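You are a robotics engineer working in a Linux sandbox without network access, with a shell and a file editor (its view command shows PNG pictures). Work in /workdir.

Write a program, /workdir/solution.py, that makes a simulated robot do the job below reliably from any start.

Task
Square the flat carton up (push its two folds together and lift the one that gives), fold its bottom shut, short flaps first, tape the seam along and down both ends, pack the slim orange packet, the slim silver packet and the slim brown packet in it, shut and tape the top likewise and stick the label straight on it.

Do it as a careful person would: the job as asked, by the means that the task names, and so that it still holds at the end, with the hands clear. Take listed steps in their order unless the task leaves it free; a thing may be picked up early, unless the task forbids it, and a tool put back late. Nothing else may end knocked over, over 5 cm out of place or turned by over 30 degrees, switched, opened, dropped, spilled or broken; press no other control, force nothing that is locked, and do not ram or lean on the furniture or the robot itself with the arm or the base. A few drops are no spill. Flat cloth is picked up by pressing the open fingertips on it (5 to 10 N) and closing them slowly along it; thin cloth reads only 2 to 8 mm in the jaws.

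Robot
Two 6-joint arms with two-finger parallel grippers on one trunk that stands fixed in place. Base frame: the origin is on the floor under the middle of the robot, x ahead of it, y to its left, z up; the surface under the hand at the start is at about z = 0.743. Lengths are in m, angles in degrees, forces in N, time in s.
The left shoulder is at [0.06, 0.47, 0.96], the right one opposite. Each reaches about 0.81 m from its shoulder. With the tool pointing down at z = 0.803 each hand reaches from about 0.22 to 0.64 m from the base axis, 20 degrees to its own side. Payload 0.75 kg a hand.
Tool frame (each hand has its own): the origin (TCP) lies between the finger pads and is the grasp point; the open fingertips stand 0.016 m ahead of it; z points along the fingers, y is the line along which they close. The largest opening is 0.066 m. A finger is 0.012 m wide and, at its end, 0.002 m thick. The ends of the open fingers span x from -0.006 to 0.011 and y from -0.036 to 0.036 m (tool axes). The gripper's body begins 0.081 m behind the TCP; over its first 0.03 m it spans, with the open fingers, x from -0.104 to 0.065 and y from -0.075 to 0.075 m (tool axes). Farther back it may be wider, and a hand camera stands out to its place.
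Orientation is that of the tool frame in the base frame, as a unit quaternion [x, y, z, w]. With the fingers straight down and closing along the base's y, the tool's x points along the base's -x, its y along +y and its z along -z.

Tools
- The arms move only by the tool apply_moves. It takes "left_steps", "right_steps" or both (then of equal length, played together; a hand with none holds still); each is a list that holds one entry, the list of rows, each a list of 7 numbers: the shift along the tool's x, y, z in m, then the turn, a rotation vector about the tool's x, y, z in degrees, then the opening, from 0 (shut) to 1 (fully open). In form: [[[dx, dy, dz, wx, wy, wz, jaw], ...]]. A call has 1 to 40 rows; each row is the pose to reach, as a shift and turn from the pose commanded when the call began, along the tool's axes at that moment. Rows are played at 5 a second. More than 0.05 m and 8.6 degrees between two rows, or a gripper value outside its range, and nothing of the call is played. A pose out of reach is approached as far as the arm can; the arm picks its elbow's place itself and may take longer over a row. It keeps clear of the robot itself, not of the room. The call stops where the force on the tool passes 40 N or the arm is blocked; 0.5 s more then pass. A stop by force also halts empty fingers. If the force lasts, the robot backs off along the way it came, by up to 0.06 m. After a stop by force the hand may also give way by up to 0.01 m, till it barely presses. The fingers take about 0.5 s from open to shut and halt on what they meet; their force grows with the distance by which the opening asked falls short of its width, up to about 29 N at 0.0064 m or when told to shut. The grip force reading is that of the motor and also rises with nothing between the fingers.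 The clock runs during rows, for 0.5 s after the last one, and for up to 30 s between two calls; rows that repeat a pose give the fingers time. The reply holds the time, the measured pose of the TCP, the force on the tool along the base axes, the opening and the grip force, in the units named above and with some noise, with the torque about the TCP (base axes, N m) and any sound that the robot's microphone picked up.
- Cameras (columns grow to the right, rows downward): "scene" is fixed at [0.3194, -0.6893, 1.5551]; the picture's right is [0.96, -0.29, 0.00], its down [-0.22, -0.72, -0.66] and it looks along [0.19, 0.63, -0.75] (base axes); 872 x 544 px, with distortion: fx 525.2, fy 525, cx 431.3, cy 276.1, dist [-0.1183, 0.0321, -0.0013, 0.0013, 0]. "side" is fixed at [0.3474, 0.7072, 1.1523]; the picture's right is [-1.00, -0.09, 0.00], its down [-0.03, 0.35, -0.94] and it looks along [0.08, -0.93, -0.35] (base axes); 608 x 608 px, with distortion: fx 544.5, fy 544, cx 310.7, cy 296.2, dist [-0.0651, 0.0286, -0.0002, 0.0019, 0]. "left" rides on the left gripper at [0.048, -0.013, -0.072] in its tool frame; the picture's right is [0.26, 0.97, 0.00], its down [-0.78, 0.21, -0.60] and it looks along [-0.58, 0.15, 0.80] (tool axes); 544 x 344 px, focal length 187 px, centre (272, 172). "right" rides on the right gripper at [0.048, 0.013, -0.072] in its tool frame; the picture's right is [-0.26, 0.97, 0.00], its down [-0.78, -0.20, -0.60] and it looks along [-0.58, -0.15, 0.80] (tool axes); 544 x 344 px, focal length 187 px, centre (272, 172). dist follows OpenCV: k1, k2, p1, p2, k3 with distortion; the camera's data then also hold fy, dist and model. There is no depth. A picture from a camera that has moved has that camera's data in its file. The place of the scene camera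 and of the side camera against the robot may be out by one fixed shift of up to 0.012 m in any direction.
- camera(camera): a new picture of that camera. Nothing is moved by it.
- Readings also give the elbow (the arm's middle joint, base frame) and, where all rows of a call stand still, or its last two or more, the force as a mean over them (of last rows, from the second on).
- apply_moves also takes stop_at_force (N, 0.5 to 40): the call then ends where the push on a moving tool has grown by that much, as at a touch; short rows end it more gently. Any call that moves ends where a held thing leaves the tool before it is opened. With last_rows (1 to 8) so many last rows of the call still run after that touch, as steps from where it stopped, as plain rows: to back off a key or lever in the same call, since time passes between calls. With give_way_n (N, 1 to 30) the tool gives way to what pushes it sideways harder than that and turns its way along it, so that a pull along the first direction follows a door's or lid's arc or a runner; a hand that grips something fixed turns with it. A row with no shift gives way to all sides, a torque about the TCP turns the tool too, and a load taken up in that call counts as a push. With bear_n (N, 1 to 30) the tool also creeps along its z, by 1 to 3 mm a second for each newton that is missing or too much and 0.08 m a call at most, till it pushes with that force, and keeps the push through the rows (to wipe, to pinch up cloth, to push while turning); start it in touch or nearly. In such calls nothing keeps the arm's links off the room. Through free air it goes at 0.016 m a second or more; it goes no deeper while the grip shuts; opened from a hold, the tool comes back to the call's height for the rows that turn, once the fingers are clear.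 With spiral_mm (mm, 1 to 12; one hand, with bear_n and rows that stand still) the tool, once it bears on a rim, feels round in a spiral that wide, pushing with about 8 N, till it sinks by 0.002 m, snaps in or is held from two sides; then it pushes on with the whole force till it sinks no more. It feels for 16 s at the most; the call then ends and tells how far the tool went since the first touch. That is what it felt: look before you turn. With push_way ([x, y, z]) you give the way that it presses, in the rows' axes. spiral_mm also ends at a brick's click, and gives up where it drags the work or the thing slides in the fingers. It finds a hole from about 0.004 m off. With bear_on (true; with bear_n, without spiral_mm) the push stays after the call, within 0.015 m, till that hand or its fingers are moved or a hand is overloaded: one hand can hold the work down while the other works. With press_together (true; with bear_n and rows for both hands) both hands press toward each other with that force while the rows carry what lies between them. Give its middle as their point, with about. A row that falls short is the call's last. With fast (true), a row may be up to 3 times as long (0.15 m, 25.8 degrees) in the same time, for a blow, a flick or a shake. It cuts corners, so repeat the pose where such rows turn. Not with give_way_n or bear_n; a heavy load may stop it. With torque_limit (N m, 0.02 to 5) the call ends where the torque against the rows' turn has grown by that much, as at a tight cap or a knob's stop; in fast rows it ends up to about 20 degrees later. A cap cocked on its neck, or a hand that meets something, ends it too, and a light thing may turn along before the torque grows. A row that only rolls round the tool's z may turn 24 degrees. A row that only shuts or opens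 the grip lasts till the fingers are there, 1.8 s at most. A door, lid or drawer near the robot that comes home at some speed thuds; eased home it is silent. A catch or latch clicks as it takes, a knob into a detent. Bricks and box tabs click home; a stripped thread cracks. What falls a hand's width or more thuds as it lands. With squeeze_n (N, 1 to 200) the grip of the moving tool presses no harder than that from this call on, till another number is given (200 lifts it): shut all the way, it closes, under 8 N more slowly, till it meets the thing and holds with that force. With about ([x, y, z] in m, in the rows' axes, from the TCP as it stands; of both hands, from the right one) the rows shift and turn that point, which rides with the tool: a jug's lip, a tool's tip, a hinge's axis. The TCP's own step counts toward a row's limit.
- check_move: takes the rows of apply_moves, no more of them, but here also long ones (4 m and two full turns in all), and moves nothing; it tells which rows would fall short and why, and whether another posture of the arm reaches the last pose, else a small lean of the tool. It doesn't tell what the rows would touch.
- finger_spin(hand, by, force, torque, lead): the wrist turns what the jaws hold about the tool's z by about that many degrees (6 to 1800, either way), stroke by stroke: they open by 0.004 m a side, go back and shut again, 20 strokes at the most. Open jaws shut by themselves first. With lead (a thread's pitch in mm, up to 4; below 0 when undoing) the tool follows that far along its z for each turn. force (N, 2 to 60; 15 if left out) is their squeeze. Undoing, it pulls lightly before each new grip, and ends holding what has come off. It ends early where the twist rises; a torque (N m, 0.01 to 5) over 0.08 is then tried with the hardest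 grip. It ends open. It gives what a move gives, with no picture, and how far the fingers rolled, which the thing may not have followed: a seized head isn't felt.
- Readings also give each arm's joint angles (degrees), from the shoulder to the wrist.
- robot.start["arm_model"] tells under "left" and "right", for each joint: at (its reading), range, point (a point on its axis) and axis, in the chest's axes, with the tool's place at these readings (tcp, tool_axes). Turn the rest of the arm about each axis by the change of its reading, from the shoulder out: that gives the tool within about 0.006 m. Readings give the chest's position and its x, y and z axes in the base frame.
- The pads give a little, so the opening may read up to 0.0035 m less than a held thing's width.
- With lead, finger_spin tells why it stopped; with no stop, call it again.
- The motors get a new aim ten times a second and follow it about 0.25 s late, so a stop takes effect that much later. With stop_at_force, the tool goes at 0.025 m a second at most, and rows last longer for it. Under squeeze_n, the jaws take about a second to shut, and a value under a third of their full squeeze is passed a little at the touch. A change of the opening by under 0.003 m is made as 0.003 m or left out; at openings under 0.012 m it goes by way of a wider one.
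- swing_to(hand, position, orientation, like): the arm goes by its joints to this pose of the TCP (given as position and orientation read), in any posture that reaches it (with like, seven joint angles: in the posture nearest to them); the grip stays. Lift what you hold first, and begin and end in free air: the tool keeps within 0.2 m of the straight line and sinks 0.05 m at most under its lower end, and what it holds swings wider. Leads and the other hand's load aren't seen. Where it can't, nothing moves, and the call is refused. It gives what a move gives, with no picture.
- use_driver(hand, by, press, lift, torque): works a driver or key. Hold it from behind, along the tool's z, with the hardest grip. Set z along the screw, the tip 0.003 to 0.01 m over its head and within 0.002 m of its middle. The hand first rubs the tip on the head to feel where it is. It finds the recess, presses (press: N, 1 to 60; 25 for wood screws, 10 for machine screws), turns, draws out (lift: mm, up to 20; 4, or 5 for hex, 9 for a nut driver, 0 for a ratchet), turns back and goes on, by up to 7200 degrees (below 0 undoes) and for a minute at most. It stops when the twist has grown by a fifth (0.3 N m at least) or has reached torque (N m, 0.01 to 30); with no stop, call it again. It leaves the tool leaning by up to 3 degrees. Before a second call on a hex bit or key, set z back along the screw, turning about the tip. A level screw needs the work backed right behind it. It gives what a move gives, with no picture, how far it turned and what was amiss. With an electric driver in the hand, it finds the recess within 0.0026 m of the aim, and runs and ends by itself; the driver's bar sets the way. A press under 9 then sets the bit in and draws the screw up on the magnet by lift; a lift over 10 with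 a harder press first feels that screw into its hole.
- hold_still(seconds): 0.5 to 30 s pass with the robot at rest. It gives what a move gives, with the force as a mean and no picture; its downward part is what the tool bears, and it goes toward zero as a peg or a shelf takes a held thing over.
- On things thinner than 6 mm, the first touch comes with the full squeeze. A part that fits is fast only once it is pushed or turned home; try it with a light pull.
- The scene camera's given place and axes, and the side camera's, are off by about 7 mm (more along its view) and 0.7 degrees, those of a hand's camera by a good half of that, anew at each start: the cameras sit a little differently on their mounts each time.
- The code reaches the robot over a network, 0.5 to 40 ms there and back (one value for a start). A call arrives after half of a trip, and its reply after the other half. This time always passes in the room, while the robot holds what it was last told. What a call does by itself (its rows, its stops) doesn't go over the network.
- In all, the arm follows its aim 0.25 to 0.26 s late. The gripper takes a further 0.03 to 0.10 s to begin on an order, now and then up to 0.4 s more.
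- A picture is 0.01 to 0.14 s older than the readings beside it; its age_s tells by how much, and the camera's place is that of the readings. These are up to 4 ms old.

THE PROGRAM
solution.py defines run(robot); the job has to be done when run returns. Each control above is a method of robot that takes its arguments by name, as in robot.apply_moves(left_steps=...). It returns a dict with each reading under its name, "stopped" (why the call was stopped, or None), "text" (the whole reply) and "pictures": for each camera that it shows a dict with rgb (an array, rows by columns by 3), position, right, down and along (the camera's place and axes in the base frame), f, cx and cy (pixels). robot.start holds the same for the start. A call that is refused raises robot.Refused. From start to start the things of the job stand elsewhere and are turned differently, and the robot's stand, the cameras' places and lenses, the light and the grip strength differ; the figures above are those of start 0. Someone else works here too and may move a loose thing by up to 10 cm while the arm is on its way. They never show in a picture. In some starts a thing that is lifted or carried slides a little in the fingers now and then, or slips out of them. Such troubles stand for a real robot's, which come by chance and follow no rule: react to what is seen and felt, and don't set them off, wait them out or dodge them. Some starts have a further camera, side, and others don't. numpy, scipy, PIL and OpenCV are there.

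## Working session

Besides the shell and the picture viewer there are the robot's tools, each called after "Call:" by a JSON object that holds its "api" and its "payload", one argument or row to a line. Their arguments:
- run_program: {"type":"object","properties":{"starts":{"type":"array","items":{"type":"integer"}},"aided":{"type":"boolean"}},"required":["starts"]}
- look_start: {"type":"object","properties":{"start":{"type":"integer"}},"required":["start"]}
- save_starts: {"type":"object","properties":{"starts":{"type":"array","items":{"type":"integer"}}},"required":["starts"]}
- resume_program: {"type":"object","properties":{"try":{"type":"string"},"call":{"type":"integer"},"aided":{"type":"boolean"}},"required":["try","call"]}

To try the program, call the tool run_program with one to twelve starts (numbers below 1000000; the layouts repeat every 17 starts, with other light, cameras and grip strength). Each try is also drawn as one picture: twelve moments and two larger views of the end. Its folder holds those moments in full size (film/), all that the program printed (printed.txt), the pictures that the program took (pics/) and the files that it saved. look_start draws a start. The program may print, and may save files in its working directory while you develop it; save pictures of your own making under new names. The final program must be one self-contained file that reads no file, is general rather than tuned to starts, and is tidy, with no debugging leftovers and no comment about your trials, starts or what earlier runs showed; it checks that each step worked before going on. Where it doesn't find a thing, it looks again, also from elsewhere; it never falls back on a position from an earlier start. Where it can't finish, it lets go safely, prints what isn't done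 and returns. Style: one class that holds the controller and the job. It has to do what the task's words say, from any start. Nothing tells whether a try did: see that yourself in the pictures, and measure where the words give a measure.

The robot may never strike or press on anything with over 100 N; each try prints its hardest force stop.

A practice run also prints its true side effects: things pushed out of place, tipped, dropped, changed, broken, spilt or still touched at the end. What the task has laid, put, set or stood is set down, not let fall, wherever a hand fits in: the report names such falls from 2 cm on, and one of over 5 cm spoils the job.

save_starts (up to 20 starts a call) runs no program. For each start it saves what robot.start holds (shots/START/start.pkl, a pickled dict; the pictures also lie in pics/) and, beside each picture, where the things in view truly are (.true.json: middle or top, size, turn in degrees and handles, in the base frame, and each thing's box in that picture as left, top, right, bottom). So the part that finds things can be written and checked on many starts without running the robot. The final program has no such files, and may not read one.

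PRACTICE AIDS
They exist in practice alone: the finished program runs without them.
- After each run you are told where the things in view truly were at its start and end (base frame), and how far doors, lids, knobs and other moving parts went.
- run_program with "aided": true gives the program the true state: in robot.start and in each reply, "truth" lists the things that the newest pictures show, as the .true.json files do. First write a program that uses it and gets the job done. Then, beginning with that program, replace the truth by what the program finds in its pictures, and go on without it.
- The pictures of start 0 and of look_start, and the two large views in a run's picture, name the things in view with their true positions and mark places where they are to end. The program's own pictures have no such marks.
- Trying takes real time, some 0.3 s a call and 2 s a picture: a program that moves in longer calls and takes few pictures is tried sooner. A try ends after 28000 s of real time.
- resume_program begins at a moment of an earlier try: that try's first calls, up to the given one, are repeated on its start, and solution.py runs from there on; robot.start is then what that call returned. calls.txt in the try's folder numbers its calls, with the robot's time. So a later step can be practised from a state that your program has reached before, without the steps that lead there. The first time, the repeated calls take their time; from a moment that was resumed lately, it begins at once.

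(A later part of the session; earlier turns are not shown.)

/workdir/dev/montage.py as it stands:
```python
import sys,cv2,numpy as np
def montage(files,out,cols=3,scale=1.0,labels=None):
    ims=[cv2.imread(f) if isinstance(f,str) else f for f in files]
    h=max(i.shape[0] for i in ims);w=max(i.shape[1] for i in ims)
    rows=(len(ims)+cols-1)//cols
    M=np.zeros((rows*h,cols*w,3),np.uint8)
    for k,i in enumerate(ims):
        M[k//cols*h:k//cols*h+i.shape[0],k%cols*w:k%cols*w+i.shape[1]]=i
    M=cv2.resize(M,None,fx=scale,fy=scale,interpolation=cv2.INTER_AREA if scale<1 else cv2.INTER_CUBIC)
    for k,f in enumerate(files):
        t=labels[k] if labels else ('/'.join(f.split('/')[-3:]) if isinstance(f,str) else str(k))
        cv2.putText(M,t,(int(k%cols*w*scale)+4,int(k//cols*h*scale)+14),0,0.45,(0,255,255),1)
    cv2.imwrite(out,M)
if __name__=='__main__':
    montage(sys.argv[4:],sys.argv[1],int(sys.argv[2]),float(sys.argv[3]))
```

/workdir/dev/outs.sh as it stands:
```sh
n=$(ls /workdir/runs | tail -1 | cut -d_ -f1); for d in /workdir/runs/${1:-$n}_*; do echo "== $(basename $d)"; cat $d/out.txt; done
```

Call:
{"api": "run_program", "payload": {
  "starts": [0,2,7,13],
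  "aided": true
}}

```text
start 0: the program ran to its end; ended at 195 s after 110 calls; force stops 0; side effects: none; picture: runs/039_start0/film.png
truly, at the start (base frame, m): flat carton middle [0.492, -0.134, 0.744], turned -95.0 degrees; slim orange packet middle [0.389, 0.081, 0.754], turned -105.0 degrees; flat carton inside top [0.447, -0.13, 0.831], turned -95.0 degrees; slim silver packet middle [0.479, 0.113, 0.754], turned -95.0 degrees; slim brown packet middle [0.564, 0.106, 0.754], turned -97.0 degrees; label middle [0.655, 0.112, 0.818], turned -95.0 degrees; flat carton left bottom flap middle [0.405, -0.091, 0.751], turned to 0.0 degrees (shut 90.0, open 0.0); flat carton front bottom flap middle [0.398, -0.125, 0.744], turned to 0.0 degrees (shut 90.0, open 0.0); flat carton back bottom flap middle [0.383, -0.295, 0.754], turned to 0.0 degrees (shut 90.0, open 0.0); flat carton left wall middle [0.495, -0.099, 0.751], turned to 2.0 degrees (shut 90.0, open 0.0); flat carton right bottom flap middle [0.383, -0.33, 0.747], turned to -0.0 degrees (shut 90.0, open 0.0); flat carton back wall middle [0.476, -0.303, 0.754], turned to 178.0 degrees (shut 90.0, open 0.0); flat carton left top flap middle [0.584, -0.107, 0.751], turned to 0.0 degrees (shut 90.0, open 0.0); flat carton right wall middle [0.473, -0.338, 0.747], turned to 2.0 degrees (shut 90.0, open 0.0); flat carton front top flap middle [0.585, -0.142, 0.744], turned to 0.0 degrees (shut 90.0, open 0.0); flat carton back top flap middle [0.57, -0.312, 0.754], turned to 0.0 degrees (shut 90.0, open 0.0)
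truly, at the end (base frame, m): flat carton middle [0.485, -0.18, 0.744], turned -92.0 degrees; slim orange packet middle [0.389, 0.081, 0.754], turned -105.0 degrees; flat carton inside top [0.44, -0.178, 0.831], turned -92.0 degrees; slim silver packet middle [0.479, 0.113, 0.754], turned -95.0 degrees; slim brown packet middle [0.564, 0.106, 0.754], turned -97.0 degrees; label middle [0.655, 0.112, 0.818], turned -95.0 degrees; flat carton right bottom flap middle [0.39, -0.303, 0.831], turned to -0.0 degrees (shut 90.0, open 0.0); flat carton back bottom flap middle [0.391, -0.185, 0.918], turned to 0.0 degrees (shut 90.0, open 0.0); flat carton right wall middle [0.48, -0.306, 0.831], turned to 86.9 degrees (shut 90.0, open 0.0); flat carton back wall middle [0.484, -0.189, 0.918], turned to 93.2 degrees (shut 90.0, open 0.0); flat carton left bottom flap middle [0.399, -0.059, 0.831], turned to 0.0 degrees (shut 90.0, open 0.0); flat carton right top flap middle [0.57, -0.31, 0.831], turned to -0.0 degrees (shut 90.0, open 0.0); flat carton left wall middle [0.489, -0.063, 0.831], turned to 86.9 degrees (shut 90.0, open 0.0); flat carton back top flap middle [0.578, -0.192, 0.918], turned to 0.0 degrees (shut 90.0, open 0.0); red tape gun middle [0.467, -0.564, 0.772], turned 5.0 degrees; flat carton front bottom flap middle [0.391, -0.176, 0.745], turned to 1.3 degrees (shut 90.0, open 0.0)
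truly, parts that move: flat carton left bottom flap turns from 90 (shut) to 0 (open) degrees: 0 at the start, 0 to 0 on the way, 0 at the end; flat carton front bottom flap turns from 90 (shut) to 0 (open) degrees: 0 at the start, 0 to 1.3 on the way, 1.3 at the end; flat carton back bottom flap turns from 90 (shut) to 0 (open) degrees: 0 at the start, 0 to 0 on the way, 0 at the end; flat carton left wall turns from 90 (shut) to 0 (open) degrees: 2 at the start, 2 to 135 on the way, 86.9 at the end; flat carton right bottom flap turns from 90 (shut) to 0 (open) degrees: -0 at the start, -0 to -0 on the way, -0 at the end; flat carton back wall turns from 90 (shut) to 0 (open) degrees: 178 at the start, 45 to 178 on the way, 93.2 at the end; flat carton left top flap turns from 90 (shut) to 0 (open) degrees: 0 at the start, 0 to 0 on the way, 0 at the end; flat carton right wall turns from 90 (shut) to 0 (open) degrees: 2 at the start, 2 to 135 on the way, 86.9 at the end

start 2: the program ran to its end; ended at 160 s after 96 calls; force stops 0; side effects: none; picture: runs/039_start2/film.png
truly, at the start (base frame, m): flat carton middle [0.384, -0.075, 0.736], turned -68.0 degrees; slim orange packet middle [0.34, 0.137, 0.746], turned -22.0 degrees; flat carton inside top [0.343, -0.092, 0.823], turned -68.0 degrees; slim silver packet middle [0.35, 0.3, 0.746], turned 84.0 degrees; slim brown packet middle [0.492, 0.184, 0.746], turned 74.0 degrees; label middle [0.63, 0.228, 0.809], turned -118.0 degrees; flat carton left bottom flap middle [0.288, -0.077, 0.743], turned to 0.0 degrees (shut 90.0, open 0.0); flat carton left wall middle [0.371, -0.043, 0.743], turned to 2.0 degrees (shut 90.0, open 0.0); flat carton front bottom flap middle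 [0.298, -0.111, 0.736], turned to 0.0 degrees (shut 90.0, open 0.0); flat carton left top flap middle [0.454, -0.009, 0.743], turned to 0.0 degrees (shut 90.0, open 0.0); flat carton front top flap middle [0.471, -0.04, 0.736], turned to 0.0 degrees (shut 90.0, open 0.0); flat carton back bottom flap middle [0.362, -0.268, 0.746], turned to 0.0 degrees (shut 90.0, open 0.0); flat carton back wall middle [0.449, -0.233, 0.746], turned to 178.0 degrees (shut 90.0, open 0.0); flat carton right bottom flap middle [0.379, -0.299, 0.739], turned to -0.0 degrees (shut 90.0, open 0.0); flat carton right wall middle [0.462, -0.265, 0.739], turned to 2.0 degrees (shut 90.0, open 0.0); flat carton back top flap middle [0.536, -0.197, 0.746], turned to 0.0 degrees (shut 90.0, open 0.0)
truly, at the end (base frame, m): flat carton middle [0.388, -0.076, 0.736], turned -68.0 degrees; slim orange packet middle [0.34, 0.137, 0.746], turned -22.0 degrees; flat carton inside top [0.347, -0.092, 0.823], turned -68.0 degrees; slim silver packet middle [0.35, 0.3, 0.746], turned 84.0 degrees; slim brown packet middle [0.492, 0.184, 0.746], turned 74.0 degrees; label middle [0.63, 0.228, 0.809], turned -118.0 degrees; flat carton right wall middle [0.461, -0.26, 0.772], turned to 24.7 degrees (shut 90.0, open 0.0); flat carton back wall middle [0.445, -0.219, 0.811], turned to 155.3 degrees (shut 90.0, open 0.0); flat carton right bottom flap middle [0.377, -0.293, 0.772], turned to -0.0 degrees (shut 90.0, open 0.0); flat carton left wall middle [0.372, -0.035, 0.775], turned to 24.7 degrees (shut 90.0, open 0.0); flat carton back bottom flap middle [0.358, -0.254, 0.811], turned to 0.0 degrees (shut 90.0, open 0.0); flat carton left bottom flap middle [0.288, -0.069, 0.775], turned to 1.1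 degrees (shut 90.0, open 0.0); flat carton right top flap middle [0.545, -0.227, 0.772], turned to -0.0 degrees (shut 90.0, open 0.0); flat carton back top flap middle [0.532, -0.185, 0.811], turned to 0.0 degrees (shut 90.0, open 0.0); flat carton left top flap middle [0.456, -0.002, 0.775], turned to 0.0 degrees (shut 90.0, open 0.0); red tape gun middle [0.521, -0.495, 0.763], turned 13.0 degrees
truly, parts that move: flat carton left bottom flap turns from 90 (shut) to 0 (open) degrees: 0 at the start, 0 to 1.1 on the way, 1.1 at the end; flat carton left wall turns from 90 (shut) to 0 (open) degrees: 2 at the start, 2 to 80.4 on the way, 24.7 at the end; flat carton front bottom flap turns from 90 (shut) to 0 (open) degrees: 0 at the start, 0 to 0.1 on the way, 0.1 at the end; flat carton left top flap turns from 90 (shut) to 0 (open) degrees: 0 at the start, 0 to 0 on the way, 0 at the end; flat carton front top flap turns from 90 (shut) to 0 (open) degrees: 0 at the start, 0 to 0 on the way, 0 at the end; flat carton back bottom flap turns from 90 (shut) to 0 (open) degrees: 0 at the start, 0 to 0 on the way, 0 at the end; flat carton back wall turns from 90 (shut) to 0 (open) degrees: 178 at the start, 99.6 to 178 on the way, 155.3 at the end; flat carton right bottom flap turns from 90 (shut) to 0 (open) degrees: -0 at the start, -0 to -0 on the way, -0 at the end
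ool[:3, 3].round(2)}")
RuntimeError: the left hand can't reach [0.31 0.06 0.8 ]

start 7: the program ran to its end; ended at 188 s after 110 calls; force stops 0; side effects: none; picture: runs/039_start7/film.png
truly, at the start (base frame, m): flat carton middle [0.422, 0.0, 0.732], turned -101.0 degrees; slim orange packet middle [0.269, 0.298, 0.742], turned 94.0 degrees; flat carton inside top [0.378, 0.008, 0.819], turned -101.0 degrees; slim silver packet middle [0.362, 0.264, 0.742], turned 89.0 degrees; slim brown packet middle [0.45, 0.232, 0.742], turned -87.0 degrees; label middle [0.56, 0.212, 0.805], turned -107.0 degrees; flat carton front bottom flap middle [0.33, 0.018, 0.732], turned to 0.0 degrees (shut 90.0, open 0.0); flat carton left bottom flap middle [0.341, 0.052, 0.739], turned to 0.0 degrees (shut 90.0, open 0.0); flat carton back bottom flap middle [0.297, -0.149, 0.742], turned to 0.0 degrees (shut 90.0, open 0.0); flat carton left wall middle [0.429, 0.034, 0.739], turned to 2.0 degrees (shut 90.0, open 0.0); flat carton back wall middle [0.389, -0.167, 0.742], turned to 178.0 degrees (shut 90.0, open 0.0); flat carton right bottom flap middle [0.294, -0.184, 0.735], turned to -0.0 degrees (shut 90.0, open 0.0); flat carton right wall middle [0.382, -0.202, 0.735], turned to 2.0 degrees (shut 90.0, open 0.0); label feeder middle [0.585, 0.205, 0.768], turned -107.0 degrees; flat carton front top flap middle [0.514, -0.018, 0.732], turned to 0.0 degrees (shut 90.0, open 0.0); flat carton left top flap middle [0.517, 0.017, 0.739], turned to 0.0 degrees (shut 90.0, open 0.0)
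truly, at the end (base frame, m): flat carton middle [0.411, -0.052, 0.732], turned -100.0 degrees; slim orange packet middle [0.269, 0.298, 0.742], turned 94.0 degrees; flat carton inside top [0.368, -0.044, 0.819], turned -100.0 degrees; slim silver packet middle [0.362, 0.264, 0.742], turned 89.0 degrees; slim brown packet middle [0.451, 0.295, 0.742], turned -87.0 degrees; label middle [0.56, 0.212, 0.805], turned -107.0 degrees; flat carton left bottom flap middle [0.344, 0.081, 0.819], turned to 0.0 degrees (shut 90.0, open 0.0); flat carton right wall middle [0.389, -0.175, 0.819], turned to 88.2 degrees (shut 90.0, open 0.0); flat carton left wall middle [0.433, 0.065, 0.819], turned to 88.2 degrees (shut 90.0, open 0.0); flat carton right bottom flap middle [0.301, -0.159, 0.819], turned to -0.0 degrees (shut 90.0, open 0.0); flat carton right top flap middle [0.478, -0.191, 0.819], turned to -0.0 degrees (shut 90.0, open 0.0); flat carton back bottom flap middle [0.318, -0.041, 0.905], turned to 0.0 degrees (shut 90.0, open 0.0); flat carton left top flap middle [0.521, 0.049, 0.819], turned to 0.0 degrees (shut 90.0, open 0.0); flat carton back wall middle [0.411, -0.057, 0.905], turned to 91.8 degrees (shut 90.0, open 0.0); red tape gun middle [0.483, -0.419, 0.759], turned 14.0 degrees; flat carton back top flap middle [0.503, -0.074, 0.905], turned to 0.0 degrees (shut 90.0, open 0.0)
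truly, parts that move: flat carton front bottom flap turns from 90 (shut) to 0 (open) degrees: 0 at the start, 0 to 1.3 on the way, 1.3 at the end; flat carton left bottom flap turns from 90 (shut) to 0 (open) degrees: 0 at the start, 0 to 0 on the way, 0 at the end; flat carton back bottom flap turns from 90 (shut) to 0 (open) degrees: 0 at the start, 0 to 0 on the way, 0 at the end; flat carton left wall turns from 90 (shut) to 0 (open) degrees: 2 at the start, 2 to 135 on the way, 88.2 at the end; flat carton back wall turns from 90 (shut) to 0 (open) degrees: 178 at the start, 45 to 178 on the way, 91.8 at the end; flat carton right bottom flap turns from 90 (shut) to 0 (open) degrees: -0 at the start, -0 to -0 on the way, -0 at the end; flat carton right wall turns from 90 (shut) to 0 (open) degrees: 2 at the start, 2 to 135 on the way, 88.2 at the end; flat carton front top flap turns from 90 (shut) to 0 (open) degrees: 0 at the start, 0 to 0.2 on the way, 0.2 at the end

start 13: the program ran to its end; ended at 208 s after 111 calls; force stops 0; side effects: none; picture: runs/039_start13/film.png
truly, at the start (base frame, m): flat carton middle [0.467, -0.079, 0.739], turned -74.0 degrees; slim orange packet middle [0.31, 0.198, 0.749], turned -93.0 degrees; flat carton inside top [0.424, -0.091, 0.826], turned -74.0 degrees; slim silver packet middle [0.403, 0.145, 0.749], turned -92.0 degrees; slim brown packet middle [0.494, 0.213, 0.749], turned -88.0 degrees; label middle [0.63, 0.18, 0.812], turned -56.0 degrees; flat carton left bottom flap middle [0.371, -0.069, 0.746], turned to 0.0 degrees (shut 90.0, open 0.0); flat carton front bottom flap middle [0.377, -0.104, 0.739], turned to 0.0 degrees (shut 90.0, open 0.0); label feeder middle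 [0.651, 0.194, 0.775], turned -56.0 degrees; flat carton left wall middle [0.458, -0.045, 0.746], turned to 2.0 degrees (shut 90.0, open 0.0); flat carton back bottom flap middle [0.422, -0.268, 0.749], turned to 0.0 degrees (shut 90.0, open 0.0); flat carton right bottom flap middle [0.435, -0.301, 0.742], turned to -0.0 degrees (shut 90.0, open 0.0); flat carton back wall middle [0.512, -0.243, 0.749], turned to 178.0 degrees (shut 90.0, open 0.0); flat carton left top flap middle [0.544, -0.021, 0.746], turned to 0.0 degrees (shut 90.0, open 0.0); flat carton front top flap middle [0.557, -0.054, 0.739], turned to 0.0 degrees (shut 90.0, open 0.0); flat carton right wall middle [0.522, -0.277, 0.742], turned to 2.0 degrees (shut 90.0, open 0.0)
truly, at the end (base frame, m): flat carton middle [0.481, -0.124, 0.739], turned -73.0 degrees; slim orange packet middle [0.31, 0.198, 0.749], turned -93.0 degrees; flat carton inside top [0.438, -0.137, 0.826], turned -73.0 degrees; slim silver packet middle [0.403, 0.145, 0.749], turned -92.0 degrees; slim brown packet middle [0.494, 0.213, 0.749], turned -88.0 degrees; label middle [0.63, 0.18, 0.812], turned -56.0 degrees; flat carton right bottom flap middle [0.432, -0.27, 0.825], turned to -0.1 degrees (shut 90.0, open 0.0); flat carton back bottom flap middle [0.393, -0.158, 0.912], turned to 0.0 degrees (shut 90.0, open 0.0); flat carton left wall middle [0.446, -0.011, 0.826], turned to 87.9 degrees (shut 90.0, open 0.0); flat carton left bottom flap middle [0.36, -0.037, 0.826], turned to 0.1 degrees (shut 90.0, open 0.0); flat carton right wall middle [0.518, -0.243, 0.826], turned to 87.9 degrees (shut 90.0, open 0.0); flat carton left top flap middle [0.532, 0.016, 0.826], turned to 0.0 degrees (shut 90.0, open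 0.0); flat carton back wall middle [0.483, -0.13, 0.912], turned to 92.1 degrees (shut 90.0, open 0.0); red tape gun middle [0.53, -0.481, 0.766], turned 14.0 degrees; flat carton back top flap middle [0.572, -0.102, 0.912], turned to 0.0 degrees (shut 90.0, open 0.0); flat carton front bottom flap middle [0.391, -0.152, 0.74], turned to 1.2 degrees (shut 90.0, open 0.0)
truly, parts that move: flat carton left bottom flap turns from 90 (shut) to 0 (open) degrees: 0 at the start, 0 to 0.1 on the way, 0.1 at the end; flat carton front bottom flap turns from 90 (shut) to 0 (open) degrees: 0 at the start, 0 to 1.3 on the way, 1.2 at the end; flat carton left wall turns from 90 (shut) to 0 (open) degrees: 2 at the start, 2 to 135 on the way, 87.9 at the end; flat carton back bottom flap turns from 90 (shut) to 0 (open) degrees: 0 at the start, 0 to 0 on the way, 0 at the end; flat carton right bottom flap turns from 90 (shut) to 0 (open) degrees: -0 at the start, -0.1 to -0 on the way, -0.1 at the end; flat carton back wall turns from 90 (shut) to 0 (open) degrees: 178 at the start, 45 to 178 on the way, 92.1 at the end; flat carton left top flap turns from 90 (shut) to 0 (open) degrees: 0 at the start, 0 to 0 on the way, 0 at the end; flat carton front top flap turns from 90 (shut) to 0 (open) degrees: 0 at the start, 0 to 0.5 on the way, 0.5 at the end
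```

```bash
cd /workdir/dev; sh outs.sh | cut -c1-170
```

```text
== 039_start0
  adjust 0.94 err 8,2,-0 0.0 -1.7,-0.3,0.4,3.8,-1.5,1.8 -1.3,0.3,-0.6,3.9,-1.7,-0.9
CK 69 survey True cpu 6 t 112.7 c 0.492,-0.134,0.744 y-95 t0 w2 b0,-0,0,0 t0,-0,0,0
  lying 73 err 8,2,-0 0.2 skew 2 score 0.55
  lying 91 err 9,5,-0 0.6 skew 26 score 0.58
CK 91 open_up True cpu 2 t 149.9 c 0.488,-0.136,0.744 y-95 t0 w25 b0,-0,0,0 t0,-0,0,0
  lying 95 err 8,5,-0 0.6 skew 26 score 0.51
  lying 110 err 8,3,-0 0.2 skew 86 score 0.70
CK 110 square_up True cpu 2 t 194.6 c 0.485,-0.180,0.744 y-92 t0 w87 b0,-0,1,0 t0,-0,0,0
== 039_start13
  adjust 0.91 err 7,1,1 -0.2 0.8,0.1,-0.1,-2.5,-2.2,-3.0 0.3,0.4,-0.7,-0.3,-1.6,0.6
CK 70 survey True cpu 6 t 124.9 c 0.467,-0.079,0.739 y-74 t0 w2 b0,-0,0,0 t0,-0,0,0
  lying 74 err 7,1,1 -0.3 skew 2 score 0.52
  lying 92 err 6,5,1 -0.5 skew 26 score 0.70
CK 92 open_up True cpu 2 t 162.2 c 0.467,-0.082,0.739 y-74 t0 w25 b0,-0,0,0 t0,-0,0,0
  lying 96 err 5,3,1 0.1 skew 26 score 0.52
  lying 111 err 8,3,1 -0.2 skew 86 score 0.74
CK 111 square_up True cpu 2 t 207.8 c 0.481,-0.124,0.739 y-73 t0 w88 b0,-0,1,0 t0,-0,0,0
== 039_start2
  adjust 0.93 err 5,-2,1 -0.0 0.1,-0.4,0.7,0.3,-2.9,-0.0 0.5,0.1,-0.2,-2.0,-0.7,-0.6
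CK 70 survey True cpu 7 t 109.1 c 0.384,-0.075,0.736 y-68 t0 w2 b0,-0,0,0 t0,-0,0,0
  lying 74 err 6,-2,1 -0.1 skew 2 score 0.43
  lying 92 err 4,1,1 -0.8 skew 26 score 0.55
CK 92 open_up True cpu 2 t 150.4 c 0.388,-0.076,0.736 y-68 t0 w25 b1,-0,0,0 t0,-0,0,0
  lying 96 err 5,2,1 -0.8 skew 26 score 0.37
y", line 384, in move
    paths[hand] += [self.solve(hand, blend(way[k - 1], way[k], (row + 1) / rows) @ pose(-about))
                    ~~~~~~~~~~^^^^^^^^^^^^^^^^^^^^^^^^^^^^^^^^^^^^^^^^^^^^^^^^^^^^^^^^^^^^^^^^^^
  File "/workdir/dev/sol.py", line 335, in solve
    raise RuntimeError(f"the {hand} hand can't reach {tool[:3, 3].round(2)}")
RuntimeError: the left hand can't reach [0.31 0.06 0.8 ]

== 039_start7
  adjust 0.93 err -1,2,-3 0.5 -2.0,-0.1,0.6,3.6,1.2,2.4 0.7,0.1,0.4,-1.1,-1.6,2.5
CK 69 survey True cpu 7 t 102.3 c 0.422,0.000,0.732 y-101 t0 w2 b0,-0,0,0 t0,-0,0,0
  lying 73 err -1,2,-3 0.4 skew 2 score 0.54
  lying 91 err -1,4,-3 1.2 skew 26 score 0.58
CK 91 open_up True cpu 2 t 141.3 c 0.421,-0.004,0.732 y-102 t0 w25 b0,-0,0,0 t0,-0,0,0
  lying 95 err -1,6,-3 1.1 skew 26 score 0.52
  lying 110 err 0,6,-3 0.6 skew 86 score 0.59
CK 110 square_up True cpu 2 t 187.6 c 0.411,-0.052,0.732 y-100 t0 w88 b0,-0,1,0 t0,-0,0,0
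```

```bash
cd /workdir; ls runs/030_start10/*.png runs/033_start10/*.png | xargs -n1 basename | tr '\n' ' '; cd dev; python3 montage.py ../v/m.png 2 1 $(ls ../runs/030_start10/p*right*.png | head -2) $(ls ../runs/030_start10/p*left*.png | head -2)
```

```text
film.png p133_right_.png p136_side_.png p137_left_.png p138_right_.png p146_side_.png p147_left_.png p154_side_.png p158_scene_.png p161_side_.png p162_scene_.png p166_side_.png p169_side_.png p170_scene_.png film.png p167_scene_.png p173_scene_.png p179_scene_.png p184_scene_.png p188_scene_.png 
```

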